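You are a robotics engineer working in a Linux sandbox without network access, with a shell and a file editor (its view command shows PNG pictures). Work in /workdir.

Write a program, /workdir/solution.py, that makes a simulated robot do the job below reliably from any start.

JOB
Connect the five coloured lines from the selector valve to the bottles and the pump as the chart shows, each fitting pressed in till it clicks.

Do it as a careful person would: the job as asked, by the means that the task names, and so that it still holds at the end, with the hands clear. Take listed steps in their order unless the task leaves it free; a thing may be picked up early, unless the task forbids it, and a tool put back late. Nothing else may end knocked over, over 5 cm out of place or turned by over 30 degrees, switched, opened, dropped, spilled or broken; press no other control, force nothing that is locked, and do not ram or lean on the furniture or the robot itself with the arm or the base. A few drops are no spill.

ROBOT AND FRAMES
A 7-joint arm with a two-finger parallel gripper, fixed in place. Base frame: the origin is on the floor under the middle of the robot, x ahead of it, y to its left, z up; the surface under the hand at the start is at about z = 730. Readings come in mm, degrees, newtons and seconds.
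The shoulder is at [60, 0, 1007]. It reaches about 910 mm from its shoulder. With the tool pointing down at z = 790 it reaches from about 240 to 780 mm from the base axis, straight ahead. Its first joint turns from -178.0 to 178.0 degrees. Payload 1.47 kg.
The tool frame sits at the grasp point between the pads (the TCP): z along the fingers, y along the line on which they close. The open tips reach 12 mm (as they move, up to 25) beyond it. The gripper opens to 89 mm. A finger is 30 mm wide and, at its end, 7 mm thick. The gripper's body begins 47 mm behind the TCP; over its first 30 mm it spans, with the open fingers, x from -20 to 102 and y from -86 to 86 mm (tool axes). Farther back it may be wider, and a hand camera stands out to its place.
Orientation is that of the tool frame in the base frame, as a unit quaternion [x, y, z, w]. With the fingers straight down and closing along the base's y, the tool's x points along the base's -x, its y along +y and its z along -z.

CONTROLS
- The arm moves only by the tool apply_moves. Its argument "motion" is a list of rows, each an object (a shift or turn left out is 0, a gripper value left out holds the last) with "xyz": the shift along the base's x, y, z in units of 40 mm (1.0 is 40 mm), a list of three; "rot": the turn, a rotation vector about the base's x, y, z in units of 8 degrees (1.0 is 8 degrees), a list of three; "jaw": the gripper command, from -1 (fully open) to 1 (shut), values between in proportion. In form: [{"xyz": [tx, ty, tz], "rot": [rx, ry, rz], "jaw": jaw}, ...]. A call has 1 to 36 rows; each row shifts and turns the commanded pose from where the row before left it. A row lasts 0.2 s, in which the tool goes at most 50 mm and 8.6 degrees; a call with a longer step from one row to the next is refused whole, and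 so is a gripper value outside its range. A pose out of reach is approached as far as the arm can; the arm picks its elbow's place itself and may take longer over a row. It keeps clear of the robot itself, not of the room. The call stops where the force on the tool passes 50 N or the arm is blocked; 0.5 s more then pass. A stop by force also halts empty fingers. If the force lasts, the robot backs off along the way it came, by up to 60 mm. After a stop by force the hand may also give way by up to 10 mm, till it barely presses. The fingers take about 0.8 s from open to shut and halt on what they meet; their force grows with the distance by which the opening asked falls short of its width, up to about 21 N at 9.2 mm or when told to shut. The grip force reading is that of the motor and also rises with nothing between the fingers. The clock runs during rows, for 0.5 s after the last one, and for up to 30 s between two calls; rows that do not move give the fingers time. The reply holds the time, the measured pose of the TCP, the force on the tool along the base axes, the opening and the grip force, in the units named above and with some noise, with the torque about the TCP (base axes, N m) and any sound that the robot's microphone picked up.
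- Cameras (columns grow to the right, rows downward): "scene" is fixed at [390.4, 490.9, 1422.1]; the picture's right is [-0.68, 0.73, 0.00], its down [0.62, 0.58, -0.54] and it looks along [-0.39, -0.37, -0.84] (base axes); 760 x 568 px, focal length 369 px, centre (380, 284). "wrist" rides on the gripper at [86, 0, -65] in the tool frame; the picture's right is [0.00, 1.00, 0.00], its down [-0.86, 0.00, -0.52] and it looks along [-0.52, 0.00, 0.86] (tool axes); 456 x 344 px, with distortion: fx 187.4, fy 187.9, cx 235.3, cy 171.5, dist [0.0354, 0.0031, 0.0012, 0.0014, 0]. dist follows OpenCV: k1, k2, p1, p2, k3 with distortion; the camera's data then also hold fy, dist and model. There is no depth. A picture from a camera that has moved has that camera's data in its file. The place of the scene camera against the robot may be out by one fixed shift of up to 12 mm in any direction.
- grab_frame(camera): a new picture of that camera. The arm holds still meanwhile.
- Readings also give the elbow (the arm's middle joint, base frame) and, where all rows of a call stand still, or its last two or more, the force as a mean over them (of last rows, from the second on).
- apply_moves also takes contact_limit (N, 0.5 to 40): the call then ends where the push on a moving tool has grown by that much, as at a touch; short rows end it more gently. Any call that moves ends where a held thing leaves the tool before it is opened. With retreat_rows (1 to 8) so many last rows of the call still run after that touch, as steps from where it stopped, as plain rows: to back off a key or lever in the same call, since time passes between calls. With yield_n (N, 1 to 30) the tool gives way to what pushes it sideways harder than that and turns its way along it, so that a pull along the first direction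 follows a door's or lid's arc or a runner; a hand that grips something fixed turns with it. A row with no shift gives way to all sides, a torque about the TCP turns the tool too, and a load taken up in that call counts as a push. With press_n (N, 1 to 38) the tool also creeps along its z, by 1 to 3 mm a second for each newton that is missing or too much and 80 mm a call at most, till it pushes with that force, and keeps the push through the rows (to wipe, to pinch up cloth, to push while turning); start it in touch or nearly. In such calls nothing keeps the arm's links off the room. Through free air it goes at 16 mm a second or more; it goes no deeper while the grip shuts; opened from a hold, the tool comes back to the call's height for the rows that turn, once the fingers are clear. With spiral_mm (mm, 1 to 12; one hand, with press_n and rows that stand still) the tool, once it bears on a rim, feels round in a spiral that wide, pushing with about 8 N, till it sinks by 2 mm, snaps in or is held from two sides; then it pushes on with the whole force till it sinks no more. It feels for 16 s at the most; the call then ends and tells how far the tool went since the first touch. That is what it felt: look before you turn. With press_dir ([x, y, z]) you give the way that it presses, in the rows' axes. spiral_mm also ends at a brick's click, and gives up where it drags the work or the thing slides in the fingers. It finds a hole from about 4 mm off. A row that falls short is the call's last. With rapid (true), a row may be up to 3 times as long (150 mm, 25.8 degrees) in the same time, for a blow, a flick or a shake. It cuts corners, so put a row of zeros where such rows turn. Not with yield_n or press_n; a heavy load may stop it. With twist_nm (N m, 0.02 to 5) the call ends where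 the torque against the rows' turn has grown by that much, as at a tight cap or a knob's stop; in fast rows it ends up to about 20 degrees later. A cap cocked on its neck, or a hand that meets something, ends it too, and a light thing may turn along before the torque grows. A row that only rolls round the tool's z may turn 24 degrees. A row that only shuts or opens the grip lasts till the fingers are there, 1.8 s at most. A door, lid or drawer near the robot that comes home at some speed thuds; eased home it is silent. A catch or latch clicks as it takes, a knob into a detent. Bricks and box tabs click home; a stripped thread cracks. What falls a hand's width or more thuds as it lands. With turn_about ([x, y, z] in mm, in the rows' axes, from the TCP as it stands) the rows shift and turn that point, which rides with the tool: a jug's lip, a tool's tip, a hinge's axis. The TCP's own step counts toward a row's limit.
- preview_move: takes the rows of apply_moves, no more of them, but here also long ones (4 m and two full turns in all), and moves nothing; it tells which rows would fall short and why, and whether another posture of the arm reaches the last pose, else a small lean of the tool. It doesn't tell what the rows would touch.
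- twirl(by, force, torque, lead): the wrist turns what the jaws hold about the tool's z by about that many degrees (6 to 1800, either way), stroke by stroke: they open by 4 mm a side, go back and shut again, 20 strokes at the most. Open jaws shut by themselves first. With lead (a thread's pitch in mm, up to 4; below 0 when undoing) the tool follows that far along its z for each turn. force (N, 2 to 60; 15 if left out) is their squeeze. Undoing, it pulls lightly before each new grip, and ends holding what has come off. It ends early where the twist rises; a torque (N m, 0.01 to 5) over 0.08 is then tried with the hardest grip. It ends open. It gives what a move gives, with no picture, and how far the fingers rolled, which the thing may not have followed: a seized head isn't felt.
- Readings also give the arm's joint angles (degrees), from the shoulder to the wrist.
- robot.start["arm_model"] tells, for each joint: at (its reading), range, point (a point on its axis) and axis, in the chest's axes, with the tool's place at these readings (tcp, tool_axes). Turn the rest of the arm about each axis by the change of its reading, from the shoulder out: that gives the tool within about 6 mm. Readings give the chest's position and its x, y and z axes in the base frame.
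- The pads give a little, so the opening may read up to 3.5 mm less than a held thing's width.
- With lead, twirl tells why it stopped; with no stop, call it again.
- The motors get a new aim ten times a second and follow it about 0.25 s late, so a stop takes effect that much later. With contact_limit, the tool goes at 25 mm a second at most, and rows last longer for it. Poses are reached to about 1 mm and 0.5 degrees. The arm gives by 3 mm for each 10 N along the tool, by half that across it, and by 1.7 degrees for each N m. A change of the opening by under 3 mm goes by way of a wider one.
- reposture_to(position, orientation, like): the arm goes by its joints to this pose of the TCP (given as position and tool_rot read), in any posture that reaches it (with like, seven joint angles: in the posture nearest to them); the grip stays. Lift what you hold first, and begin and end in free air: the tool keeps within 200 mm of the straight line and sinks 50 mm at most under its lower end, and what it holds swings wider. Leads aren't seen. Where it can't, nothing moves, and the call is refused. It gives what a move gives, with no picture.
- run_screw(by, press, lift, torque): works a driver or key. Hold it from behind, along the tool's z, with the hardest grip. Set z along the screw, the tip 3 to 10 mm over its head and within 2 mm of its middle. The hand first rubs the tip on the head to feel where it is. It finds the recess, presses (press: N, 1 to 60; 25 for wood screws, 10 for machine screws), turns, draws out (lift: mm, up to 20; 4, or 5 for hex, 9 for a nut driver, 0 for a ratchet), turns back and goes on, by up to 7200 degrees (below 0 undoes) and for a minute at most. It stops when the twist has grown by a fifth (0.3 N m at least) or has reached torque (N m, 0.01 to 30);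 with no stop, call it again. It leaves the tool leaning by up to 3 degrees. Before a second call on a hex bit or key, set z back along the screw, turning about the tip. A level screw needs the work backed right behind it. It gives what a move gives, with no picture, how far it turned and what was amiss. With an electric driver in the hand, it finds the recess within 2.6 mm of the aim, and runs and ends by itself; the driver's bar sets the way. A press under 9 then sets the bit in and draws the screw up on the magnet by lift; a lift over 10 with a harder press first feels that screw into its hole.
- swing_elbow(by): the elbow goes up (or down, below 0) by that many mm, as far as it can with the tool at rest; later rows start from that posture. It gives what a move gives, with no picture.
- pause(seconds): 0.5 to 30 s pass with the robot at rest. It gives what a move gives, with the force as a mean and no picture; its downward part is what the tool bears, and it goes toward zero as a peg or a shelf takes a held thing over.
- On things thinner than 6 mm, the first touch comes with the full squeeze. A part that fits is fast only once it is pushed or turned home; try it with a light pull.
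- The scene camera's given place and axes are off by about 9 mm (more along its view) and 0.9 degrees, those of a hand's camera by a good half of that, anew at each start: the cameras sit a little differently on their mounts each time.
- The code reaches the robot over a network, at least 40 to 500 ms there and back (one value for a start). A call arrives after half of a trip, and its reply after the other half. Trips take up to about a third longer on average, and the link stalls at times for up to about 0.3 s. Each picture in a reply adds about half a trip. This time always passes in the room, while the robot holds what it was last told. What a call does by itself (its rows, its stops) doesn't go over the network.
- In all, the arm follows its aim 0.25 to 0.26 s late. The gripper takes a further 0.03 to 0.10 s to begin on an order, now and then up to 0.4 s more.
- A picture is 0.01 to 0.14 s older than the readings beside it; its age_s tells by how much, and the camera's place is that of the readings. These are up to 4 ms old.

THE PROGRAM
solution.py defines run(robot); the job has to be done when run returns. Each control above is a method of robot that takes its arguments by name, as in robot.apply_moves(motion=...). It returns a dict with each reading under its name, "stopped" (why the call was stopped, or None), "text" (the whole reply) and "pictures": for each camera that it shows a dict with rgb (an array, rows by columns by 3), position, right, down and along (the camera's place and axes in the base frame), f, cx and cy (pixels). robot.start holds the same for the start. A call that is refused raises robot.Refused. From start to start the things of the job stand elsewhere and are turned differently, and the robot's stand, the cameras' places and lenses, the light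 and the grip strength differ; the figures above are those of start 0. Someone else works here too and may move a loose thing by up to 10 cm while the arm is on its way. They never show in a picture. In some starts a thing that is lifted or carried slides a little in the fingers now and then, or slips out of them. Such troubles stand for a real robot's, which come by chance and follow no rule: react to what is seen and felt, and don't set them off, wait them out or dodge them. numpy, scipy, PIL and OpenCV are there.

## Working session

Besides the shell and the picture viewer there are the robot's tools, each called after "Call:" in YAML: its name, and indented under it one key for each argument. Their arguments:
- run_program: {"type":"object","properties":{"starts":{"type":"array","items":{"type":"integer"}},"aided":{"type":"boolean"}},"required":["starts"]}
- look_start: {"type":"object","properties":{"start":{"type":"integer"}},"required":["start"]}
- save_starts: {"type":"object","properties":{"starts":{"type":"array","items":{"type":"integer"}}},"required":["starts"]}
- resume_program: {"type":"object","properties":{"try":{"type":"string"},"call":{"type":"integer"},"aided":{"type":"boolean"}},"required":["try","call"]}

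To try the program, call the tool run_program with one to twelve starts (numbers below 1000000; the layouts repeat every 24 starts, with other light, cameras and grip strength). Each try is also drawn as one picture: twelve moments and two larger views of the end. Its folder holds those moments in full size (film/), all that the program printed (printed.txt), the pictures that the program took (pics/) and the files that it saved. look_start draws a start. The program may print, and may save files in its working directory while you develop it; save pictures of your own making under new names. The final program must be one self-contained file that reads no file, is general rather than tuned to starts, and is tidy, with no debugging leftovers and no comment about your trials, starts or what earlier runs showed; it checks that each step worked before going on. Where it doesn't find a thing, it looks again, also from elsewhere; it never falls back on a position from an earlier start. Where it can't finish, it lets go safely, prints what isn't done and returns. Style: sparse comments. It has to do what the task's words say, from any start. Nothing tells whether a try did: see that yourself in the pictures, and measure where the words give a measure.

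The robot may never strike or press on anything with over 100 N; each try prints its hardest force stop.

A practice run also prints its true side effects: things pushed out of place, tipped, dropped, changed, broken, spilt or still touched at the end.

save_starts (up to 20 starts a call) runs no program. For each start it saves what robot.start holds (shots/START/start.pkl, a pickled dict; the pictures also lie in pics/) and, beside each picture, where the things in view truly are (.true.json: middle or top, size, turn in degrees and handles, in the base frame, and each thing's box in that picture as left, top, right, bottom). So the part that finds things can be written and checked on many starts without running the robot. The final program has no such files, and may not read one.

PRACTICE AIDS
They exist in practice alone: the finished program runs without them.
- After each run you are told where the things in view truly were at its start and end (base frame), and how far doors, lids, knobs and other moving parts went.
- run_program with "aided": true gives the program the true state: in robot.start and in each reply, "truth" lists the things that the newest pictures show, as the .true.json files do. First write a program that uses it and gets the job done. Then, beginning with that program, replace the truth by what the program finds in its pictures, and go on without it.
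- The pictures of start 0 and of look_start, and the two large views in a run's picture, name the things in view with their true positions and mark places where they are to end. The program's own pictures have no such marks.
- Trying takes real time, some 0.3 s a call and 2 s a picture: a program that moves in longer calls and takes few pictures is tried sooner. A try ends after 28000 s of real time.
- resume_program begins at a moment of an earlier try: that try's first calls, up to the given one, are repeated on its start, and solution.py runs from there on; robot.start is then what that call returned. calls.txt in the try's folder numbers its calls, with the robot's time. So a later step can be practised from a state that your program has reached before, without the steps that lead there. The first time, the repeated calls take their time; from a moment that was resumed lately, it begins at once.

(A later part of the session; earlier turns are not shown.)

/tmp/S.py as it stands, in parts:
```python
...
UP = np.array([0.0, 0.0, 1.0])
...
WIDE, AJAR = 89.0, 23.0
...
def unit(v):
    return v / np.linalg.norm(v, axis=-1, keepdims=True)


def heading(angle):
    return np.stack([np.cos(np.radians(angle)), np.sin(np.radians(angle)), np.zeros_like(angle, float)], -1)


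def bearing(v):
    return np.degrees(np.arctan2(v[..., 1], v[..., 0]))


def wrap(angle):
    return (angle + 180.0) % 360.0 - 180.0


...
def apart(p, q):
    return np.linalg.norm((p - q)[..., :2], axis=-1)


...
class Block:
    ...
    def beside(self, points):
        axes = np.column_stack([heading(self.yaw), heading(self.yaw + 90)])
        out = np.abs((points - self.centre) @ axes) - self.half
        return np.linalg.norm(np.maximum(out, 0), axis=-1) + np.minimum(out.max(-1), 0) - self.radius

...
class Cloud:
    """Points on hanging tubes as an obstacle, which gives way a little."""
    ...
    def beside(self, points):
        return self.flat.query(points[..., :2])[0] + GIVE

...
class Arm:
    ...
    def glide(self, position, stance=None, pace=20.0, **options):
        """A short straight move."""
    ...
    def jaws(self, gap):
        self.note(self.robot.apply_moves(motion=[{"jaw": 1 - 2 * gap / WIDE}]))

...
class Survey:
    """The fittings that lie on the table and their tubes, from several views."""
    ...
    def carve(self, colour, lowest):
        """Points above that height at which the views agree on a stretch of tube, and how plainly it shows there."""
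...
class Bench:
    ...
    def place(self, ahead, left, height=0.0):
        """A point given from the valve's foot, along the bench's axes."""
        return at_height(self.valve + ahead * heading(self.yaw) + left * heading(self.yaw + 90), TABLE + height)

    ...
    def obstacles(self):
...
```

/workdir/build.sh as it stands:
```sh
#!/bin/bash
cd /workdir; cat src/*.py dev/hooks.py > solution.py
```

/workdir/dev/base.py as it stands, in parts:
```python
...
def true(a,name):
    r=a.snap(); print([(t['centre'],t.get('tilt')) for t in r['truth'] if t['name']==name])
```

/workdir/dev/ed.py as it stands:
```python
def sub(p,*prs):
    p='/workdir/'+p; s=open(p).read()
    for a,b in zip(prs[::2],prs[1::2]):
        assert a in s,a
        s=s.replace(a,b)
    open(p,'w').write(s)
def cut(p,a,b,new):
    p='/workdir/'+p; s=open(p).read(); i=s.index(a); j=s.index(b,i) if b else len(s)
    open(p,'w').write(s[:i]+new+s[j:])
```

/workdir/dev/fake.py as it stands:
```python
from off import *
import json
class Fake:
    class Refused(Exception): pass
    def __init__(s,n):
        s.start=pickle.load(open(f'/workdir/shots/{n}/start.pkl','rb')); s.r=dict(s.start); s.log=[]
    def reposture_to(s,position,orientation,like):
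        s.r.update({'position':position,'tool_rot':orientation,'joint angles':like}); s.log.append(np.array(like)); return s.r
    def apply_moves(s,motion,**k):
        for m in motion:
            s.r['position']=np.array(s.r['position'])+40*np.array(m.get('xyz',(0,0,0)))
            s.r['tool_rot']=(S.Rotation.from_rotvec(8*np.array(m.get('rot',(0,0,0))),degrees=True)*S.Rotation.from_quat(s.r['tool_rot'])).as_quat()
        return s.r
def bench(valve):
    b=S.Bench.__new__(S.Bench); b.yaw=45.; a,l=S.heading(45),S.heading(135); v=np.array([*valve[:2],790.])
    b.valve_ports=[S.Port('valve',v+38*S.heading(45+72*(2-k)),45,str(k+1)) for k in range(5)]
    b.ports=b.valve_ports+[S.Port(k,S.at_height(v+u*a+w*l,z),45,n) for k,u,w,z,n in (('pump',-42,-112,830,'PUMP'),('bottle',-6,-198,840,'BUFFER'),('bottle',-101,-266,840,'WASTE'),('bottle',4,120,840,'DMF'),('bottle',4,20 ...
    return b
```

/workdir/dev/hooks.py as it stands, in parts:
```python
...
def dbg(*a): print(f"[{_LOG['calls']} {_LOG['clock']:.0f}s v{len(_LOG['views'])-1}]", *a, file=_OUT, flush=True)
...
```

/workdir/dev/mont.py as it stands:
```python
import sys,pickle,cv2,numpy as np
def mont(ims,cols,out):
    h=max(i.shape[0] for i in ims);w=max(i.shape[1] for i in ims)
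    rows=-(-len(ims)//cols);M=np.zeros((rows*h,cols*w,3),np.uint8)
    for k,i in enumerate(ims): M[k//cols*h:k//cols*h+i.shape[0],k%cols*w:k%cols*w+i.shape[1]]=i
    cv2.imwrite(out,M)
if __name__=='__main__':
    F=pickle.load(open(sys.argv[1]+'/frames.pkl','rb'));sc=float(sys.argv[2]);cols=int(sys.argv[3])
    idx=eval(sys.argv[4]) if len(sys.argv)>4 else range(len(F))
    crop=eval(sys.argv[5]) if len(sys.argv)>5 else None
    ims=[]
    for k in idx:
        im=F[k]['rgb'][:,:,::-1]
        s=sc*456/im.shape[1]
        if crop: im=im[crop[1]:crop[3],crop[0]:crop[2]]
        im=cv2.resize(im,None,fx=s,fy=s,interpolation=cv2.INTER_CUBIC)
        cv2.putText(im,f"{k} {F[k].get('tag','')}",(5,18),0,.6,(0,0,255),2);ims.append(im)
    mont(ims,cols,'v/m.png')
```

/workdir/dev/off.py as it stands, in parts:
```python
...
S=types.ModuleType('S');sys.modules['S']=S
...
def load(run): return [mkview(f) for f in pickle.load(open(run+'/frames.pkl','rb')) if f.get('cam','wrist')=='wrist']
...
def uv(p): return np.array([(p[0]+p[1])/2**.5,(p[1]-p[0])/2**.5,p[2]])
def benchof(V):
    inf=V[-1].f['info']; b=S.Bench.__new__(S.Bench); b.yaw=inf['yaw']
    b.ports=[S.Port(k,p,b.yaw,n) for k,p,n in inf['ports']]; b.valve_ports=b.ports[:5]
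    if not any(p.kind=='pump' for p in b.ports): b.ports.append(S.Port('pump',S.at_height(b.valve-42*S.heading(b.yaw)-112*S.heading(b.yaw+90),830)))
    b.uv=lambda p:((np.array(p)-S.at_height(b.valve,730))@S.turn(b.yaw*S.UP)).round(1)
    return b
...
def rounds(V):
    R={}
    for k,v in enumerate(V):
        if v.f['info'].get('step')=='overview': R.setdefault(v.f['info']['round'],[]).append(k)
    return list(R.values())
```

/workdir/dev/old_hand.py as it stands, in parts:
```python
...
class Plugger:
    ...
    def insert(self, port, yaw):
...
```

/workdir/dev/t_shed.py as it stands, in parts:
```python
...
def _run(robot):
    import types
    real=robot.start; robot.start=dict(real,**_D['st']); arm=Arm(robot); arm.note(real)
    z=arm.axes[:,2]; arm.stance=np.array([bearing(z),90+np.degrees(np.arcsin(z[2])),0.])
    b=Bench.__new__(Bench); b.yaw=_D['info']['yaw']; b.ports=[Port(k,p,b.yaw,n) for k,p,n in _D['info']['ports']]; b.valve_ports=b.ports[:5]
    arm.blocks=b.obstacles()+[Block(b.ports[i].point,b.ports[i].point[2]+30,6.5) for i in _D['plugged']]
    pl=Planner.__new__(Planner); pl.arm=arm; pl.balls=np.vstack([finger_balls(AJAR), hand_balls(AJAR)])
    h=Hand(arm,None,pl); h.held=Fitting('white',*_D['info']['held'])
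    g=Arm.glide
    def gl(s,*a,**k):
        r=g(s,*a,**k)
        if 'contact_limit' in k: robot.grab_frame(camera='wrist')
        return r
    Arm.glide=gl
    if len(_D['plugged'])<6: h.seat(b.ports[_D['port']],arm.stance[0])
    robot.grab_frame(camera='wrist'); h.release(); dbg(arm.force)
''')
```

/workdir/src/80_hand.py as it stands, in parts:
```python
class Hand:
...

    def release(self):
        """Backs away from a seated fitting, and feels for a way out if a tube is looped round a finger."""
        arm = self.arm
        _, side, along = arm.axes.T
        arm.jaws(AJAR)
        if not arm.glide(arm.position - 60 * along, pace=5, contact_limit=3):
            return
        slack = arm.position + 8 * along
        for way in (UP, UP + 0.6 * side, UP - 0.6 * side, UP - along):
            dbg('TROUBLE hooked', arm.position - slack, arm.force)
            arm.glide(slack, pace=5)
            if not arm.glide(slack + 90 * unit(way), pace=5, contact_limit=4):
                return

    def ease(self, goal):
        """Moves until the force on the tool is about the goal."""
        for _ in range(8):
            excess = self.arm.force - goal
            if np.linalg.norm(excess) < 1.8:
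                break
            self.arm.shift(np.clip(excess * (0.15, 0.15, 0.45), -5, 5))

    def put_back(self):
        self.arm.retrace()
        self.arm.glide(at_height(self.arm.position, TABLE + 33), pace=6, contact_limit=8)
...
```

View /workdir/v/m.png

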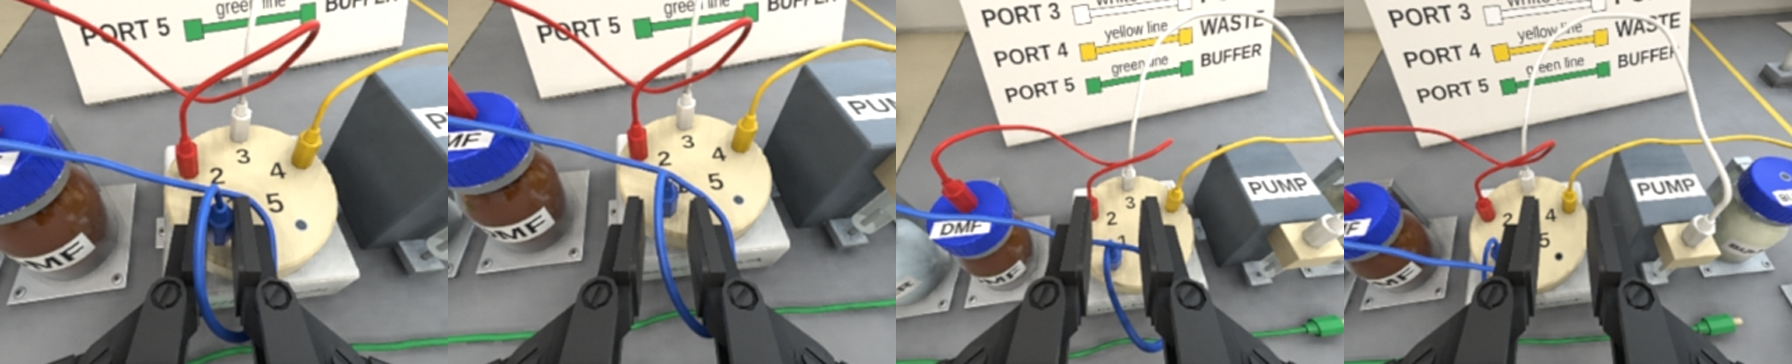

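```bash
cd /workdir && python3 - <<'P'
import sys; sys.path.insert(0,'dev')
from ed import *
cut('src/80_hand.py','    def release(self):','    def ease(self, goal):','''    def release(self):
        """Backs away from a seated fitting, and feels for a way out if a tube is looped round a finger."""
        arm = self.arm
        _, side, along = arm.axes.T
        arm.jaws(AJAR)
        if self.slip_to(arm.position - 60 * along):
            return
        slack = arm.position + 8 * along
        for way in (UP, UP + 0.6 * side, UP - 0.6 * side, UP - along):
            dbg('TROUBLE hooked', arm.position - slack, arm.force)
            arm.glide(slack, pace=5)
            if self.slip_to(slack + 90 * unit(way)):
                return

    def slip_to(self, goal):
        """Moves gently; False if something keeps pulling at the hand."""
        for _ in range(4):
            if not self.arm.glide(goal, pace=5, contact_limit=3):
                return True
            if np.linalg.norm(self.arm.force) > 2.5:
                break
        return False

''')
sub('dev/t_shed.py',"robot.grab_frame(camera='wrist'); h.release(); dbg(arm.force)","T=lambda: dbg([(t['name'],t.get('middle')) for t in robot.grab_frame(camera='scene')['truth'] if 'blue fit' in t['name']]); T(); arm.jaws(AJAR); T(); h.release(); dbg(arm.force); T()")
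P
python3 dev/t_shed.py runs/033_start4008 68 1 1,2,3,4,pump,bottle; python3 -c "
import json,glob
print(open(glob.glob('/workdir/shots/0/pics/*scene*.true.json')[0]).read()[:700])"
```

```text
{"time_s": 0.0, "things": [{"name": "red line", "centre": [60.0, 425.0, 732.0], "corners": [[-73.0, 546.0, 736.0], [193.0, 304.0, 736.0], [193.0, 304.0, 736.0], [-73.0, 546.0, 736.0]], "top_z": 736.0, "box": [376, 338, 555, 355]}, {"name": "red fitting", "centre": [-88.0, 559.0, 736.0], "size": [14.0, 14.0, 40.0], "yaw": 48.0, "tilt": 90, "foot_top_z": [727.0, 745.0], "box": [555, 334, 575, 342]}, {"name": "red fitting", "centre": [208.0, 290.0, 736.0], "size": [14.0, 14.0, 40.0], "yaw": 48.0, "tilt": 90, "foot_top_z": [727.0, 745.0], "box": [356, 351, 377, 359]}, {"name": "white line", "centre": [133.0, 443.0, 732.0], "corners": [[0.0, 564.0, 736.0], [267.0, 323.0, 736.0], [267.0, 323.0, 73
```

Call:
resume_program:
  try: "033_start4008"
  call: 829
  aided: true

```text
start 4008: the program ran to its end; ended at 1068 s after 12 calls; force stops 0; side effects: none; picture: runs/039_start4008/film.png
truly, at the start (base frame, mm): red line middle [60.0, 425.0, 732.0]; red fitting middle [-88.0, 559.0, 736.0], turned 48.0 degrees; red fitting middle [208.0, 290.0, 736.0], turned 48.0 degrees; white line middle [133.0, 443.0, 732.0]; white fitting middle [-15.0, 577.0, 736.0], turned 48.0 degrees; white fitting middle [282.0, 309.0, 736.0], turned 48.0 degrees; yellow line middle [102.0, 498.0, 732.0]; yellow fitting middle [-40.0, 639.0, 736.0], turned 45.0 degrees; yellow fitting middle [243.0, 356.0, 736.0], turned 45.0 degrees; blue line middle [136.0, 515.0, 732.0]; blue fitting middle [-5.0, 657.0, 736.0], turned 45.0 degrees; blue fitting middle [278.0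, 374.0, 736.0], turned 45.0 degrees; green line middle [151.0, 562.0, 732.0]; green fitting middle [7.0, 701.0, 736.0], turned 46.0 degrees; green fitting middle [294.0, 422.0, 736.0], turned 46.0 degrees
truly, at the end (base frame, mm): red line middle [230.0, 649.0, 853.0]; red fitting middle [155.0, 685.0, 850.0], turned 67.0 degrees; red fitting middle [220.0, 631.0, 800.0], turned -113.0 degrees; white line middle [325.0, 585.0, 890.0]; white fitting middle [264.0, 624.0, 800.0], turned 54.0 degrees; white fitting middle [287.0, 489.0, 840.0], turned -140.0 degrees; yellow line middle [357.0, 469.0, 857.0]; yellow fitting middle [271.0, 580.0, 800.0], turned 54.0 degrees; yellow fitting middle [353.0, 339.0, 850.0], turned -167.0 degrees; blue line middle [160.0, 622.0, 863.0]; blue fitting middle [199.0, 591.0, 801.0], turned 107.0 degrees; blue fitting middle [95.0, 744.0, 852.0], turned -105.0 degrees; green line middle [150.0, 574.0, 732.0]; green fitting middle [16.0, 723.0, 736.0], turned 47.0 degrees; green fitting middle [288.0, 429.0, 736.0], turned 47.0 degrees; line chart middle [472.0, 772.0, 863.0], turned -34.0 degrees
```

```bash
cd /workdir && cat runs/039_start4008/dbg.txt runs/039_start4008/printed.txt
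```

```text
[1 0s v-1] [('blue fitting', None), ('blue fitting', None)]
[3 1057s v-1] [('blue fitting', None), ('blue fitting', None)]
[6 1059s v-1] TROUBLE hooked [-5.92 -4.64  2.71] [ 0.4  2.8 -0.1]
[11 1067s v-1] [-0.02 -0.14 -0.01]
[12 1067s v-1] [('blue fitting', None), ('blue fitting', None)]
[12 1067s v-1] real time 32 cpu 1 MB 101
```

```bash
cd /workdir && sed -i "s/t.get('middle')) for/t.get('centre'),t.get('tilt'),t.get('foot_top_z')) for/" dev/t_shed.py && python3 dev/t_shed.py runs/033_start4008 68 1 1,2,3,4,pump,bottle; python3 - <<'P'
import pickle,numpy as np
L=pickle.load(open('/workdir/runs/033_start4008/log.pkl','rb'))['notes']
for n in L:
    if 712<=n[0]<=835 and (np.linalg.norm(n[4])>2.5): print(n[0],n[1],n[3],n[4],n[5])
P
```

```text
712 apply_moves [79.7, 729.8, 863.6] [-0.79, -1.43, 11.85] 12.7
713 apply_moves [79.8, 729.8, 863.7] [-0.68, 2.81, 5.68] 12.7
714 apply_moves [79.9, 729.8, 863.8] [-0.37, 3.93, 3.34] 12.5
715 apply_moves [79.8, 729.8, 863.8] [0.22, 4.0, 1.39] 12.5
716 apply_moves [79.8, 729.9, 863.9] [-0.45, 2.14, 2.52] 12.5
717 apply_moves [79.8, 730.0, 863.9] [-0.74, 0.08, 2.96] 12.5
718 apply_moves [79.8, 730.0, 863.9] [-0.68, 0.5, 2.76] 12.5
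719 apply_moves [79.8, 730.0, 863.9] [-0.58, 1.9, 2.62] 12.5
720 apply_moves [79.8, 730.0, 864.0] [0.01, 1.58, 2.5] 12.5
776 reposture_to [109.5, 522.2, 846.9] [0.0, 2.8, 0.6] 13.1
779 reposture_to [109.9, 523.1, 848.0] [0.1, 3.2, 0.8] 13.1
780 reposture_to [108.5, 524.4, 848.5] [-1.6, 6.5, 1.4] 13.1
781 pause [108.9, 524.1, 847.7] [-1.55, 6.89, 0.68] 13.1
790 apply_moves [179.4, 576.7, 824.7] [-0.36, -0.71, 3.13] 12.5
791 apply_moves [179.3, 577.0, 824.5] [-0.5, -1.86, 6.45] 12.5
792 apply_moves [179.3, 577.4, 824.4] [-0.96, -2.68, 9.19] 12.5
793 apply_moves [179.3, 577.5, 824.6] [0.53, 0.84, 2.99] 12.5
794 apply_moves [179.0, 577.1, 824.7] [0.5, 1.49, 2.61] 12.5
804 apply_moves [181.3, 576.8, 821.7] [-1.03, 0.05, 3.63] 12.9
805 apply_moves [181.0, 576.9, 820.7] [-1.16, -0.61, 4.7] 12.9
806 apply_moves [181.2, 576.8, 820.0] [-0.6, 0.51, 6.05] 12.9
807 apply_moves [181.1, 576.7, 819.2] [-1.68, -1.26, 8.68] 12.3
808 apply_moves [181.1, 576.6, 818.3] [-0.76, -0.42, 10.48] 12.3
809 apply_moves [181.1, 576.8, 815.3] [-0.2, 1.06, 8.29] 12.3
810 apply_moves [181.2, 576.9, 815.5] [0.17, 2.12, 3.86] 12.3
811 apply_moves [181.3, 577.0, 815.5] [0.03, 2.51, 2.39] 12.3
812 apply_moves [181.3, 577.0, 815.5] [0.38, 2.95, 0.56] 12.3
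814 apply_moves [181.2, 577.1, 815.6] [2.41, 1.93, -1.58] 12.3
815 apply_moves [181.4, 577.1, 816.5] [0.78, 0.78, -7.65] 12.3
816 apply_moves [181.3, 577.0, 816.7] [-0.66, -1.47, -3.6] 12.3
817 apply_moves [181.1, 577.0, 816.5] [-1.38, -3.61, 6.5] 12.3
818 apply_moves [181.0, 577.3, 815.5] [-0.89, -3.84, 7.59] 13.1
819 apply_moves [181.0, 577.3, 814.3] [-0.11, -2.52, 8.89] 13.1
820 apply_moves [181.0, 577.3, 814.3] [-0.93, -2.82, 10.48] 13.1
821 apply_moves [181.0, 577.3, 814.2] [-0.91, -3.05, 11.84] 13.1
822 apply_moves [181.0, 577.3, 814.2] [-0.04, -1.09, 11.35] 13.1
823 apply_moves [181.2, 577.3, 814.4] [0.23, 2.71, 3.46] 13.1
824 apply_moves [181.3, 577.3, 814.4] [0.19, 2.95, 2.1] 13.1
825 apply_moves [181.4, 577.3, 814.5] [0.34, 3.36, 0.76] 13.1
826 apply_moves [181.3, 577.5, 814.5] [0.55, 1.48, 2.48] 13.1
827 apply_moves [181.4, 577.4, 814.5] [0.13, 3.11, 1.21] 13.1
828 apply_moves [181.3, 577.5, 814.5] [0.87, 2.45, 1.9] 13.1
831 apply_moves [141.2, 545.7, 836.8] [6.26, 10.49, -0.25] 21.7
```

Call:
resume_program:
  try: "033_start4008"
  call: 829
  aided: true

```text
start 4008: the program ran to its end; ended at 1068 s after 12 calls; force stops 0; side effects: none; picture: runs/040_start4008/film.png
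truly, at the start (base frame, mm): red line middle [60.0, 425.0, 732.0]; red fitting middle [-88.0, 559.0, 736.0], turned 48.0 degrees; red fitting middle [208.0, 290.0, 736.0], turned 48.0 degrees; white line middle [133.0, 443.0, 732.0]; white fitting middle [-15.0, 577.0, 736.0], turned 48.0 degrees; white fitting middle [282.0, 309.0, 736.0], turned 48.0 degrees; yellow line middle [102.0, 498.0, 732.0]; yellow fitting middle [-40.0, 639.0, 736.0], turned 45.0 degrees; yellow fitting middle [243.0, 356.0, 736.0], turned 45.0 degrees; blue line middle [136.0, 515.0, 732.0]; blue fitting middle [-5.0, 657.0, 736.0], turned 45.0 degrees; blue fitting middle [278.0, 374.0, 736.0], turned 45.0 degrees; green line middle [151.0, 562.0, 732.0]; green fitting middle [7.0, 701.0, 736.0], turned 46.0 degrees; green fitting middle [294.0, 422.0, 736.0], turned 46.0 degrees
truly, at the end (base frame, mm): red line middle [230.0, 649.0, 853.0]; red fitting middle [155.0, 685.0, 850.0], turned 67.0 degrees; red fitting middle [220.0, 631.0, 800.0], turned -113.0 degrees; white line middle [325.0, 585.0, 890.0]; white fitting middle [264.0, 624.0, 800.0], turned 54.0 degrees; white fitting middle [287.0, 489.0, 840.0], turned -140.0 degrees; yellow line middle [357.0, 469.0, 857.0]; yellow fitting middle [271.0, 580.0, 800.0], turned 54.0 degrees; yellow fitting middle [353.0, 339.0, 850.0], turned -167.0 degrees; blue line middle [160.0, 622.0, 863.0]; blue fitting middle [199.0, 591.0, 801.0], turned 107.0 degrees; blue fitting middle [95.0, 744.0, 852.0], turned -105.0 degrees; green line middle [150.0, 574.0, 732.0]; green fitting middle [16.0, 723.0, 736.0], turned 47.0 degrees; green fitting middle [288.0, 429.0, 736.0], turned 47.0 degrees; line chart middle [472.0, 772.0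, 863.0], turned -34.0 degrees
```

```bash
cd /workdir && cat runs/040_start4008/dbg.txt runs/040_start4008/printed.txt
```

```text
[1 0s v-1] [('blue fitting', [199.0, 592.0, 800.0], 1, [780.0, 820.0]), ('blue fitting', [96.0, 744.0, 852.0], 5, [831.0, 872.0])]
[3 1057s v-1] [('blue fitting', [199.0, 592.0, 800.0], 1, [780.0, 820.0]), ('blue fitting', [96.0, 743.0, 852.0], 8, [830.0, 873.0])]
[6 1059s v-1] TROUBLE hooked [-5.92 -4.64  2.71] [ 0.4  2.8 -0.1]
[11 1067s v-1] [-0.02 -0.14  0.02]
[12 1067s v-1] [('blue fitting', [199.0, 591.0, 801.0], 3, [780.0, 821.0]), ('blue fitting', [95.0, 744.0, 852.0], 3, [831.0, 872.0])]
[12 1067s v-1] real time 29 cpu 1 MB 101
```

```bash
cd /workdir && cat dev/rp.py dev/off.py dev/why.py | cut -c1-260; cat src/30_view.py
```

```text
# replay the planner on recorded overview rounds: rp.py run:round ...
from fake import *
import time,itertools,re
def setup(r,n):
    V=load(r); b=benchof(V); R=rounds(V); vs=[V[k] for k in R[n]]; s=int(r.split('start')[-1])
    for p in b.ports:
        v=b.uv(p.point)[1]; p.colour=dict(zip('12345','blue red white yellow green'.split())).get(p.name) or min(((-265,'yellow'),(-198,'green'),(-112,'white'),(120,'red'),(205,'blue')),key=lambda t:abs(t[0]-v))[1]
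    last=None
    for l in open(r+'/dbg.txt'):
        if int(l[1:].split()[0])>vs[0].f['call']: break
        m=re.search(r'MOVE (\w+) (\w+)',l)
        if m: last=[p for p in b.ports if (p.colour,p.name)==m.groups()][0]
        if '] home' in l: last.plugged=True
    b.blocks=b.obstacles(); arm=S.Arm(Fake(s if os.path.exists(f'shots/{s}') else s%24)); arm.blocks=b.blocks+[S.Block(p.point,p.point[2]+30,6.5) for p in b.ports if p.plugged]
    pl=S.Planner(arm,b,S.Survey([V[k] for k in R[0]],b,dict.fromkeys(S.COLOURS,2)))
    job=S.Job.__new__(S.Job); job.arm=arm; job.bench=b; job.planner=pl; job.setbacks=dict.fromkeys(S.COLOURS,0); job.tried=[]; job.misses=[]
    pl.survey=S.Survey(vs,b,{c:sum(not p.plugged for p in job.ports(c)) for c in job.open_lines()})
    return job,vs
if __name__=='__main__':
  for a in sys.argv[1:]:
    r,n=a.split(':'); job,vs=setup(glob.glob('runs/'+r.replace('_','_start'))[0],int(n)); pl,b=job.planner,job.bench; U=lambda p:b.uv(p).round().astype(int).tolist(); t=time.time()
    ms=[pl.move(f,p,q) for c in job.next_lines() for f in pl.survey.fittings[c] for p,q in itertools.permutations(job.ports(c)) if not p.plugged]
    print(a,[(c[0],U(f.centre)[:2]) for c in job.next_lines() for f in pl.survey.fittings[c]],round(time.time()-t,1))
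    for m in sorted(filter(None,ms),key=lambda m:m.cost)[:2]: print('   ',m.fitting.colour,U(m.fitting.centre)[1],m.port.name,m.grip,round(m.cost),U(m.stops[1][0]),U(m.stops[2][0]))
    if not any(ms):
        job.look_over=lambda w:pl.survey; job.hand=NS(fetch=lambda way,p,anc,spot,h:print('    fetch',U(way[0]),len(way),p[0],U(p[1]),p[2]-(45,0,0),U(spot),h))
        try: job.bring_out(job.next_lines()[0])
        except S.Trouble as e: print('   ',e)
import pickle,glob,types,sys,os,numpy as np,cv2
sys.path.insert(0,'/workdir/dev')
from mont import mont
np.set_printoptions(precision=2,suppress=True,linewidth=170)
S=types.ModuleType('S');sys.modules['S']=S
S.dbg=lambda *a:None
src=''.join(open(f).read() for f in sorted(glob.glob('/workdir/src/*.py')))
open('/tmp/S.py','w').write(src)
exec(compile(src,'/tmp/S.py','exec'),S.__dict__)
NS=types.SimpleNamespace
def mkview(f,cam=None):
    st=np.column_stack([f[k] for k in ('right','down','along')])
    nom=np.concatenate([(f['position']-f['p'])@st,np.zeros(3)])
    cam=cam or NS(mount=f.get('mount',nom),nominal=f.get('nominal',nom))
    cam.arm=NS(position=f['p'],axes=f['R'],opening=f['opening'])
    v=S.View(cam,f);v.f=f;return v
def load(run): return [mkview(f) for f in pickle.load(open(run+'/frames.pkl','rb')) if f.get('cam','wrist')=='wrist']
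def shot(s):
    d=pickle.load(open(f'/workdir/shots/{s}/start.pkl','rb'))
    return mkview(dict(d['pictures']['wrist'],p=np.array(d['position']),R=S.Rotation.from_quat(d['tool_rot']).as_matrix(),opening=d['opening']))
def bgr(x): return np.clip(x,0,255).astype(np.uint8)[:,:,::-1].copy()
def uv(p): return np.array([(p[0]+p[1])/2**.5,(p[1]-p[0])/2**.5,p[2]])
def benchof(V):
    inf=V[-1].f['info']; b=S.Bench.__new__(S.Bench); b.yaw=inf['yaw']
    b.ports=[S.Port(k,p,b.yaw,n) for k,p,n in inf['ports']]; b.valve_ports=b.ports[:5]
    if not any(p.kind=='pump' for p in b.ports): b.ports.append(S.Port('pump',S.at_height(b.valve-42*S.heading(b.yaw)-112*S.heading(b.yaw+90),830)))
    b.uv=lambda p:((np.array(p)-S.at_height(b.valve,730))@S.turn(b.yaw*S.UP)).round(1)
    return b
def draw(views,sets,sc=1,cols=3):
    ims=[]
    for v in views:
        im=cv2.resize(bgr(v.rgb),None,fx=sc,fy=sc)
        for P,c in sets:
            if len(P):
                for q in v.project(np.array(P)): cv2.circle(im,tuple(((q+.5)*sc).astype(int).tolist()),1,c,-1)
        ims.append(im)
    mont(ims,cols,'v/m.png')
def rounds(V):
    R={}
    for k,v in enumerate(V):
        if v.f['info'].get('step')=='overview': R.setdefault(v.f['info']['round'],[]).append(k)
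    return list(R.values())
from rp import *
for a in sys.argv[1:]:
  r,n=a.split(':'); job,vs=setup(glob.glob('runs/'+r.replace('_','_start'))[0],int(n)); pl,b=job.planner,job.bench; sv=pl.survey; arm=job.arm
  print('==',a)
  for c in job.next_lines():
   for f in sv.fittings[c]:
    body=f.centre+np.outer((-12,-6,0,6),f.axis)
    print(c,b.uv(f.centre),round(S.wrap(S.bearing(f.axis)-b.yaw)),'cover',round(float(sv.cover(c,body+6.5*S.UP)),2),'hang',round(sv.hanging.beside(body).min()))
    for p,q in itertools.permutations(job.ports(c)):
        if p.plugged: continue
        G=S.LOW_GRIPS if p.kind=='valve' else S.HIGH_GRIPS
        g,_=pl.grasp(f,G)
        print('  ',p.name,'rooms',[round(min(pl.room(x+S.UP*h,s,sv.clutter(f)) for h in (0,30,60,100))) for x,s in [S.grasp_pose(f,g) for g in G]],'bare',[round(min(pl.room(x+S.UP*h,s) for h in (0,30,60,100))) for x,s in [S.grasp_pose(f,g) for g in G]],g)
        if g is None: continue
        x,s=S.grasp_pose(f,g); s[0]=arm.natural(s[0],x); held=f.in_tool(x,S.tool_axes(*s))
        P=arm.postures(x,s)
        print('      rel yaw',round(s[0]-arm.outward(x)),'run_in',len(pl.run_in(held,p)),'postures',len(P),P[:1].round(),'move',pl.move(f,p,q) is not None)
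class Camera:
    """The hand camera. Its mount is a shift from the TCP and a turn, both in its own stated axes."""

    def __init__(self, arm):
        self.arm = arm
        picture = arm.robot.start["pictures"]["wrist"]
        stated = np.column_stack([picture[k] for k in ("right", "down", "along")])
        self.nominal = np.concatenate([(picture["position"] - arm.position) @ stated, np.zeros(3)])
        self.mount = self.nominal.copy()
        self.place = (picture["position"] - arm.position) @ arm.axes
        self.sight = picture["along"] @ arm.axes

    def look(self):
        self.arm.note(self.arm.robot.pause(seconds=0.5))
        return View(self, self.arm.robot.grab_frame(camera="wrist")["pictures"]["wrist"])

    def look_at(self, point, distance, yaw, pitch):
        position = point - tool_axes(yaw, pitch) @ (self.place + self.sight * distance)
        self.arm.travel(position, (yaw, pitch, 0.0))
        return self.look()

    def tour(self, aims):
        """Views for those aims of look_at that the arm can reach."""
        for aim in aims:
            try:
                view = self.look_at(*aim)
            except Trouble as e:
                dbg('tour', aim, e)
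                continue
            yield view


class View:
    """A white-balanced picture of the hand camera, with the pose that it was taken from."""

    def __init__(self, camera, picture):
        self.camera = camera
        self.tcp, self.tool, self.opening = camera.arm.position, camera.arm.axes, camera.arm.opening
        self.stated = np.column_stack([picture[k] for k in ("right", "down", "along")])
        self.focal = np.array([picture["f"], picture.get("fy", picture["f"])])
        self.middle = np.array([picture["cx"], picture["cy"]])
        self.dist = np.array(picture.get("dist", np.zeros(5)), float)
        rgb = np.asarray(picture["rgb"], np.float32)
        lit = rgb[(rgb.min(2) > 45) & (rgb.max(2) < 245)]
        cast = lit / lit.mean(1, keepdims=True)
        grey = np.abs(cast - 1).max(1) < 0.12
        self.rgb = rgb / np.median(cast[grey], axis=0) if grey.sum() > 500 else rgb
        self.tints, self.thin = {}, {}

    def tint(self, colour):
        """For each pixel, about 1 where it has a line's colour and 0 where it has not."""
        if colour not in self.tints:
            if colour == "white":
                light = self.rgb.min(2)
                around = cv2.medianBlur(light.clip(0, 255).astype(np.uint8), 45).astype(np.float32)
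                tint = (light - around) / np.minimum(0.8 * around, 250 - around).clip(40, None)
            else:
                chroma = self.rgb - self.rgb.mean(2, keepdims=True)
                paint = PAINT[colour] - np.mean(PAINT[colour])
                astray = np.linalg.norm(np.cross(chroma, unit(paint)), axis=2)
                tint = (chroma @ unit(paint) - 1.5 * np.maximum(astray - 6, 0)) / np.linalg.norm(paint)
            self.tints[colour] = tint.clip(0, 1.2).astype(np.float32)
        return self.tints[colour]

    def ridges(self, colour):
        """The thin parts of a tint."""
        if colour not in self.thin:
            tint = cv2.GaussianBlur(self.tint(colour), (0, 0), 0.8)
            broad = cv2.morphologyEx(tint, cv2.MORPH_OPEN, np.ones((11, 11), np.uint8))
            self.thin[colour] = np.where(self.unblocked() > 0, tint - broad + UNSEEN * broad, UNSEEN)
        return self.thin[colour]

    def pose(self, mount=None):
        mount = self.camera.mount if mount is None else mount
        return self.tcp + self.stated @ mount[:3], self.stated @ turn(mount[3:])

    def project(self, points, mount=None):
        origin, axes = self.pose(mount)
        local = (points - origin) @ axes
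        x, y = np.moveaxis(local[..., :2] / np.maximum(local[..., 2:], 1.0), -1, 0).clip(-4, 4)
        k1, k2, p1, p2, k3 = self.dist
        r2 = x * x + y * y
        gain = 1 + r2 * (k1 + r2 * (k2 + r2 * k3))
        bent = [x * gain + 2 * p1 * x * y + p2 * (r2 + 2 * x * x),
                y * gain + 2 * p2 * x * y + p1 * (r2 + 2 * y * y)]
        return np.stack(bent, -1) * self.focal + self.middle

    def rays(self, pixels):
        """Where the pixels' rays meet the plane one unit before the camera."""
        return cv2.undistortPoints(((np.array(pixels) - self.middle) / self.focal)[:, None], np.eye(3), self.dist)[:, 0]

    def unblocked(self, blocks=()):
        """Mask of the pixels that neither the hand nor the blocks cover."""
        mask = np.ones(self.rgb.shape[:2], np.uint8)
        inner, reach = self.opening / 2 - 1, FINGER_TIP + 1 - 12 * (self.opening / WIDE) ** 3
        boxes = [((-25, 25), (-52, 52), (-60, -44))]
        for s in (-1, 1):
            boxes += [((-16, 16), (s * inner, s * (inner + 14)), (-25, reach)),
                      ((-16, 16), (s * inner * 0.6, s * (inner + 24)), (-48, -12)),
                      ((-8, 8), (s * inner, s * (inner + 50)), (-55, -25))]
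        solids = [self.tcp + np.array(list(itertools.product(*box))) @ self.tool.T for box in boxes]
        for corners in solids + [block.corners() for block in blocks]:
            cv2.fillConvexPoly(mask, cv2.convexHull(self.project(corners).round().astype(np.int32)), 0)
        return mask


class Plan:
    """A view redrawn as seen from above, on the level plane through centre; yaw points up in it."""

    def __init__(self, view, centre, reach, step, yaw=0.0, blocks=()):
        ticks = np.arange(-round(reach / step), round(reach / step) + 1) * step
        self.step, self.yaw = step, yaw
        self.points = centre - ticks[:, None, None] * heading(yaw) + ticks[None, :, None] * heading(yaw - 90)
        self.radius = np.hypot(*np.meshgrid(ticks, ticks))
        self.pixels = view.project(self.points).astype(np.float32)
        self.rgb = self.redraw(view.rgb)
        self.seen = cv2.remap(view.unblocked(blocks), self.pixels, None, cv2.INTER_NEAREST) > 0

    def redraw(self, image):
        return cv2.remap(image, self.pixels, None, cv2.INTER_LINEAR, borderMode=cv2.BORDER_REPLICATE)

    def ring(self, inner, outer):
        ticks = np.arange(-int(outer / self.step), int(outer / self.step) + 1) * self.step
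        radius = np.hypot(*np.meshgrid(ticks, ticks))
        return ((radius >= inner) & (radius <= outer)).astype(np.uint8)

    def ring_mean(self, image, inner, outer):
        kernel = self.ring(inner, outer)
        return cv2.filter2D(image.astype(np.float32), -1, kernel / kernel.sum())


def peaks(score, least, spacing, most=8):
    """Indices of the local maxima of a score, best first, so many cells apart."""
    score, found = score.copy(), []
    while score.max() > least and len(found) < most:
        index = np.unravel_index(score.argmax(), score.shape)
        found.append(index)
        cv2.circle(score, index[::-1], spacing, least - 1, -1)
    return found


def sample(image, pixels, outside=0):
    return ndimage.map_coordinates(image, np.moveaxis(pixels, -1, 0)[::-1], order=1, cval=outside)
```

```bash
cd /workdir && cat > dev/own.py <<'P'
from off import *
import re,ast
for r in sys.argv[1:]:
    V=load(r); b=benchof(V); b.blocks=b.obstacles(); R=rounds(V); N=pickle.load(open(r+'/log.pkl','rb'))['notes']
    for p in b.ports:
        v=b.uv(p.point)[1]; p.colour=dict(zip('12345','blue red white yellow green'.split())).get(p.name) or min(((-265,'yellow'),(-198,'green'),(-112,'white'),(120,'red'),(205,'blue')),key=lambda t:abs(t[0]-v))[1]
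    L=open(r+'/dbg.txt').read().split('\n'); done={}; out=[]
    for i,l in enumerate(L):
        if '] seen' in l: seen=ast.literal_eval(l.split('seen ')[1])
        m=re.search(r'MOVE (\w+) (\w+)',l)
        if m:
            c,n=m.groups(); call=int(l[1:].split()[0])
            if c in done and seen.get(c):
                vs=[[V[k] for k in rr] for rr in R if V[rr[-1]].f['call']<=call][-1]
                sv=S.Survey.__new__(S.Survey); sv.views,sv.blocks=vs,b.blocks; sv.floor=b.place(*np.mgrid[-320:100:5,-360:360:5][...,None])
                u,a=seen[c][0][:2]; ctr=b.place(*u); ax=S.heading(a+b.yaw)
                d=[round(S.Cloud([sv.carve(c,h)[0]]).beside(ctr+np.outer((-12,-6,0,6),ax)).min()-10) for h in (17,45)]
                end=next((int(x[1:].split()[0]) for x in L[i:] if '] press' in x),call)
                F=max([np.linalg.norm(x[4]) for x in N if call<x[0]<end and x[1]=='reposture_to'] or [0])
                P=[p for p in b.ports if (p.colour,p.name)==(c,done[c])][0]
                out.append(f"{c[0]}{n[0]} far{S.apart(ctr,P.point):.0f} ang{S.wrap(S.bearing(P.point-ctr)-S.bearing(-ax)):.0f} d{d[0]}/{d[1]} F{F:.0f}")
        if '] home' in l: done[c]=n
    print(r[5:],' | '.join(out),flush=True)
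P
(python3 dev/own.py runs/029_* runs/033_start400[4-7] > /tmp/a.txt &  python3 dev/own.py runs/030_* runs/033_start400[89] runs/033_start401* > /tmp/b.txt; wait); cat /tmp/a.txt /tmp/b.txt
```

```text
029_start3025 y4 far240 ang-11 d2/123 F2 | w3 far266 ang-16 d1/587 F1 | r2 far278 ang13 d80/129 F1 | b1 far269 ang-1 d1/192 F2 | g5 far262 ang-23 d1/138 F2
029_start3038 y4 far238 ang-14 d1/131 F1 | w3 far259 ang-16 d1/527 F1 | r2 far278 ang12 d2/157 F2 | b1 far247 ang-7 d0/181 F1 | g5 far225 ang-8 d2/429 F1
029_start3043 y4 far253 ang-19 d2/135 F1 | w3 far256 ang-15 d1/474 F1 | r2 far284 ang12 d52/130 F2 | b1 far257 ang11 d1/302 F1 | g5 far285 ang-1 d2/88 F1
029_start3047 r2 far279 ang10 d2/125 F2 | y4 far255 ang-17 d1/129 F2 | w3 far276 ang-15 d0/589 F2 | b1 far271 ang7 d85/132 F2 | g5 far285 ang1 d1/111 F1
029_start3104 y4 far265 ang-16 d2/132 F1 | w3 far266 ang-20 d2/604 F1 | r2 far282 ang12 d1/128 F1 | b1 far238 ang11 d2/184 F1 | g5 far265 ang-8 d0/490 F2
029_start3116 y4 far259 ang-16 d1/128 F1 | w3 far257 ang-16 d2/562 F2 | r2 far270 ang14 d64/132 F2 | b1 far244 ang4 d1/296 F2 | g5 far273 ang-16 d2/144 F2
029_start3118 y4 far266 ang-16 d1/127 F1 | w3 far271 ang-15 d1/607 F2 | r2 far277 ang12 d59/180 F2 | g5 far282 ang-4 d1/99 F1
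029_start99 y4 far266 ang-17 d2/128 F2 | r2 far281 ang12 d1/136 F1 | w3 far286 ang-11 d2/529 F1 | b1 far222 ang14 d1/180 F2 | g5 far294 ang-0 d1/86 F1
033_start4004 y4 far267 ang-17 d1/118 F2 | w3 far271 ang-16 d37/567 F2 | r2 far278 ang11 d1/135 F1 | b1 far254 ang3 d1/514 F1 | g5 far285 ang1 d2/105 F1
033_start4005 w3 far254 ang-15 d1/501 F1 | y4 far210 ang-4 d2/124 F1 | r2 far276 ang13 d55/134 F2 | b1 far261 ang10 d100/459 F1 | g5 far258 ang-5 d2/433 F2
033_start4006 y4 far267 ang-16 d1/128 F2 | w3 far271 ang-17 d2/590 F1 | r2 far276 ang12 d0/131 F1 | b1 far236 ang13 d1/380 F2 | g5 far252 ang-8 d1/488 F1
033_start4007 r2 far283 ang11 d53/157 F2 | y4 far259 ang-17 d57/138 F2 | w3 far273 ang-16 d35/584 F2 | b1 far272 ang21 d61/110 F2 | g5 far285 ang-3 d48/108 F2
030_start104 y4 far266 ang-17 d2/132 F2 | w3 far267 ang-17 d1/603 F2 | r2 far282 ang11 d79/133 F1 | b1 far105 ang77 d1/25 F1 | g5 far292 ang2 d0/99 F1
030_start106 y4 far245 ang-14 d1/124 F2 | w3 far261 ang-16 d1/563 F1 | r2 far285 ang12 d2/123 F1 | b1 far239 ang7 d2/255 F1 | g5 far204 ang24 d1/146 F2
030_start3118 y4 far262 ang-16 d1/134 F1 | w3 far270 ang-17 d1/590 F2 | r2 far274 ang12 d1/128 F2 | b1 far310 ang-1 d2/139 F2 | g5 far268 ang-11 d0/173 F2
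030_start34 y4 far244 ang-18 d1/122 F1 | w3 far244 ang-13 d0/524 F1 | r2 far280 ang12 d0/164 F1 | b1 far250 ang3 d2/538 F2 | g5 far256 ang-4 d59/483 F2
030_start4000 y4 far251 ang-14 d1/136 F1 | w3 far261 ang-15 d1/493 F2 | r2 far269 ang14 d83/174 F1 | b1 far256 ang12 d1/264 F2 | g5 far270 ang-10 d1/145 F2
030_start4001 y4 far249 ang-17 d1/126 F2 | r2 far282 ang-1 d1/155 F1 | w3 far265 ang-16 d0/581 F1 | b1 far267 ang7 d1/243 F1 | g5 far268 ang-4 d2/114 F1
030_start4002 y4 far263 ang-17 d0/136 F2 | r2 far301 ang-12 d0/132 F2 | w3 far269 ang-16 d2/551 F1 | b1 far242 ang13 d2/338 F2 | g5 far282 ang0 d2/121 F2
030_start4003 y4 far209 ang-23 d2/156 F1 | w3 far257 ang-14 d0/471 F2 | r2 far281 ang9 d1/131 F2 | b1 far267 ang12 d2/422 F2 | g5 far267 ang2 d2/481 F1
033_start4008 y4 far265 ang-17 d2/130 F2 | w3 far270 ang-17 d1/556 F2 | r2 far280 ang11 d1/134 F1 | b1 far94 ang146 d1/1 F7 | b1 far118 ang-55 d2/83 F1 | g5 far256 ang-4 d1/495 F2
033_start4009 y4 far250 ang-12 d73/127 F1 | w3 far271 ang-17 d34/583 F1 | r2 far282 ang12 d83/132 F2 | b1 far272 ang8 d101/241 F1 | g5 far290 ang-0 d129/115 F2
033_start4010 y4 far277 ang-18 d0/121 F2 | w3 far272 ang-16 d33/535 F2 | r2 far286 ang10 d2/125 F2 | b1 far261 ang15 d1/260 F2 | g5 far294 ang0 d2/88 F2
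033_start4011 y4 far272 ang-12 d1/115 F1 | r2 far279 ang11 d2/134 F1 | w3 far265 ang31 d1/560 F2 | b1 far248 ang3 d2/521 F1 | g5 far226 ang-7 d1/460 F1
```

```bash
cd /workdir && cat dev/t2.py | cut -c1-220 | head -40; cat dev/fake.py | cut -c1-200; cat src/70_bench.py; sed -n 715,740p runs/033_start4008/calls.txt | cut -c1-150
```

```text
from off import *
rows=[]
for s in list(range(3000,3120))+[99,33,34]:
    p=f'shots/{s}/pics/000_wrist.png' if s>=3000 else glob.glob(f'runs/*_start{s}/pics/000_wrist.png')[0]
    im=cv2.imread(p)[:,:,::-1].astype(np.float32); g=im.mean(2); top=g[:210]
    hand=np.median(im[336:,200:270].reshape(-1,3),0)
    lit=im[(im.min(2)>45)&(im.max(2)<245)]; c=lit/lit.mean(1,keepdims=True); c=np.median(c[np.abs(c-1).max(1)<.12],0)
    gx=np.abs(np.diff(g[300:,170:300],axis=0)).max(0).mean()/hand.mean()
    noise=np.median(np.abs(g-cv2.blur(g,(3,3))))
    rows.append((s,np.median(top),(top>245).mean(),hand.mean(),c[0]-c[2],c[1]-1,gx,noise))
R=np.array(rows); print(R[-3:])
for k,n in enumerate('median clip hand r-b g sharp noise'.split(),1):
    o=R[:-3][R[:-3,k].argsort()]; f=lambda a:' '.join(f'{int(r[0])}({int(r[0])%24}):{r[k]:.3g}' for r in a)
    print(n,'LOW',f(o[:4]),'| HIGH',f(o[::-1][:5]))
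from off import *
import json
class Fake:
    class Refused(Exception): pass
    def __init__(s,n):
        s.start=pickle.load(open(f'/workdir/shots/{n}/start.pkl','rb')); s.r=dict(s.start); s.log=[]
    def reposture_to(s,position,orientation,like):
        s.r.update({'position':position,'tool_rot':orientation,'joint angles':like}); s.log.append(np.array(like)); return s.r
    def apply_moves(s,motion,**k):
        for m in motion:
            s.r['position']=np.array(s.r['position'])+40*np.array(m.get('xyz',(0,0,0)))
            s.r['tool_rot']=(S.Rotation.from_rotvec(8*np.array(m.get('rot',(0,0,0))),degrees=True)*S.Rotation.from_quat(s.r['tool_rot'])).as_quat()
        return s.r
def bench(valve):
    b=S.Bench.__new__(S.Bench); b.yaw=45.; a,l=S.heading(45),S.heading(135); v=np.array([*valve[:2],790.])
    b.valve_ports=[S.Port('valve',v+38*S.heading(45+72*(2-k)),45,str(k+1)) for k in range(5)]
    b.ports=b.valve_ports+[S.Port(k,S.at_height(v+u*a+w*l,z),45,n) for k,u,w,z,n in (('pump',-42,-112,830,'PUMP'),('bottle',-6,-198,840,'BUFFER'),('bottle',-101,-266,840,'WASTE'),('bottle',4,120,840,'
    return b
class Bench:
    """What stands on the bench, found by looking."""

    def __init__(self, arm, camera):
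        self.arm, self.camera = arm, camera
        self.sightings = []
        self.ports = self.seek_valve()
        self.valve_ports = list(self.ports)
        spoke = bearing(self.ports[0].point - self.valve)
        self.calibrate()
        self.yaw = wrap(self.ports[0].yaw + bearing(self.ports[0].point - self.valve) - spoke)
        self.seek_single_ports(self.seek_chart())
        self.blocks = self.obstacles()
        arm.blocks = list(self.blocks)

    @property
    def valve(self):
        return np.mean([port.point for port in self.valve_ports], 0)

    def place(self, ahead, left, height=0.0):
        """A point given from the valve's foot, along the bench's axes."""
        return at_height(self.valve + ahead * heading(self.yaw) + left * heading(self.yaw + 90), TABLE + height)

    def seek_valve(self):
        arm, level = self.arm, TABLE + PORT_HEIGHT["valve"]
        yaws = arm.outward(arm.position) + np.array([0, -30, 30, -60, -15, 15, 60, -90])
        for view in self.camera.tour((at_height(arm.kinematics.shoulder + 540 * heading(y), level), 400, y, 31)
                                     for y in yaws):
            guesses = [g for g in find_valve(view) if find_valve_ports(view, g, 0.1)]
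            dbg('valve?', guesses)
            for guess in guesses:
                for close in self.camera.tour([(guess, 215, arm.outward(guess), 31)]):
                    points = find_valve_ports(close, guess, 0.3)
                    ports = read_valve(close, points) if points else []
                    if ports:
                        self.sight(close, ports)
                        return ports
        raise Trouble("the selector valve was not found")

    def sight(self, view, ports, offset=0.0):
        seen = []
        for port in ports:
            point = locate_port(view, port.kind, port.point + offset, 8)
            if point is not None:
                self.sightings.append((view, port, view.project(point)))
                seen.append(port)
        return seen

    def calibrate(self):
        """Views the valve from several sides, which pins down both it and the camera's mount."""
        good, outward = 0, self.arm.outward(self.valve)
        sides = ((235, 75, 12), (330, 0, 25), (235, -85, 12), (240, 0, 68), (240, 35, 45), (240, -35, 45), (220, 0, 15))
        for view in self.camera.tour((self.valve, far, outward + swing, pitch) for far, swing, pitch in sides):
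            points = find_valve_ports(view, self.valve, 0.2)
            if points and len(self.sight(view, self.ports, np.mean(points, 0) - self.valve)) >= 3:
                good += 1
                scatter = adjust(self.camera, self.ports, self.sightings)
                dbg('calib', len(self.sightings), round(scatter, 3), self.camera.mount - self.camera.nominal, self.valve, round(apart(self.valve, self.ports[0].point), 2))
                if good >= 4 and scatter < 0.5:
                    return
        raise Trouble("the valve's ports could not be measured")

    def seek_chart(self):
        """Gives each valve port its colour; returns, for each colour, a picture of its other port's name."""
        spots = ((190, -110), (200, -180), (260, -90), (140, -110), (200, -10), (320, -90), (200, -290), (200, 120))
        points = [self.place(*spot, 30) for spot in spots]
        for view in self.camera.tour((point, 380, self.arm.outward(point), 79) for point in points):
            rows = read_chart(view)
            if rows:
                for port in self.valve_ports:
                    port.colour = next(colour for colour, number, _ in rows if number == port.name)
                return {colour: word for colour, _, word in rows}
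        raise Trouble("the chart could not be read")

    def seek_single_ports(self, words):
        spots = ((-110, 0), (-110, -170), (-110, 170), (-220, -100), (-220, 100), (-30, 0))
        for view in self.camera.tour((self.place(*spot, 60), 370, self.yaw, 31) for spot in spots):
            self.sight(view, self.ports)
            for port in sorted(find_single_ports(view, self.valve), key=lambda p: p.point @ heading(self.yaw + 90)):
                new = min(apart(port.point, known.point) for known in self.ports) > 30
                if new and (port.point - self.valve) @ heading(self.yaw) < 50 and len(self.ports) < 2 * len(words):
                    self.inspect(port, view, words)
            if len(self.ports) == 2 * len(words):
                scatter = adjust(self.camera, self.ports, self.sightings)
                dbg('calib', len(self.sightings), round(scatter, 3), self.camera.mount - self.camera.nominal, self.valve, round(apart(self.valve, self.ports[0].point), 2))
                dbg([(p.colour, ((p.point - self.valve) @ turn(self.yaw * UP)).round(1).tolist()) for p in self.ports[5:]])
                return
        raise Trouble("the bottles and the pump were not all found")

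    def inspect(self, port, view, words):
        """Measures a port from close by, and keeps it if the chart names its label."""
        yaw = self.arm.outward(port.point)
        for close in self.camera.tour([(port.point - 25 * heading(yaw), 175, yaw, 31)]):
            point = locate_port(close, port.kind, port.point, 12)
            if point is None:
                dbg('false port', port)
                return
            port.point, port.yaw, port.name = point, self.yaw, port.kind
            match, port.colour = max((label_likeness(close, port, word), colour) for colour, word in words.items())
            dbg('label', port.kind, port.colour, round(match, 2))
            if match > 0.72 and sum(known.colour == port.colour for known in self.ports) < 2:
                self.ports.append(port)
                self.sight(view, [port])
                self.sight(close, self.ports)

    def obstacles(self):
        ahead, valve = heading(self.yaw), self.valve
        blocks = [Block(valve, valve[2], 50), Block(valve, TABLE + 36, 0, (56, 56), self.yaw)]
        for port in self.ports:
            point, top = port.point, port.point[2]
            if port.kind == "pump":
                blocks += [Block(point, top, 0, (13, 17), self.yaw),
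                           Block(point + 51 * ahead, top, 0, (40, 29), self.yaw)]
            elif port.kind == "bottle":
                blocks += [Block(point, top, 28), Block(point + 32 * ahead, top, 0, (7, 9), self.yaw),
                           Block(point, TABLE + 6, 0, (40, 37), self.yaw)]
        return blocks


715 911.4 s apply_moves
716 912.8 s apply_moves
717 914.2 s apply_moves
718 915.6 s apply_moves
719 917.0 s apply_moves
720 918.4 s apply_moves
721 919.4 s apply_moves
722 921.9 s apply_moves
723 922.9 s reposture_to
724 924.1 s reposture_to
725 925.5 s reposture_to
726 926.8 s reposture_to
727 927.9 s pause
728 928.0 s grab_frame
729 929.2 s reposture_to
730 930.3 s reposture_to
731 931.4 s pause
732 931.5 s grab_frame
733 932.8 s reposture_to
734 934.0 s reposture_to
735 935.1 s pause
736 935.2 s grab_frame
737 938.5 s apply_moves
738 939.9 s reposture_to
739 941.1 s reposture_to
740 942.2 s reposture_to
```

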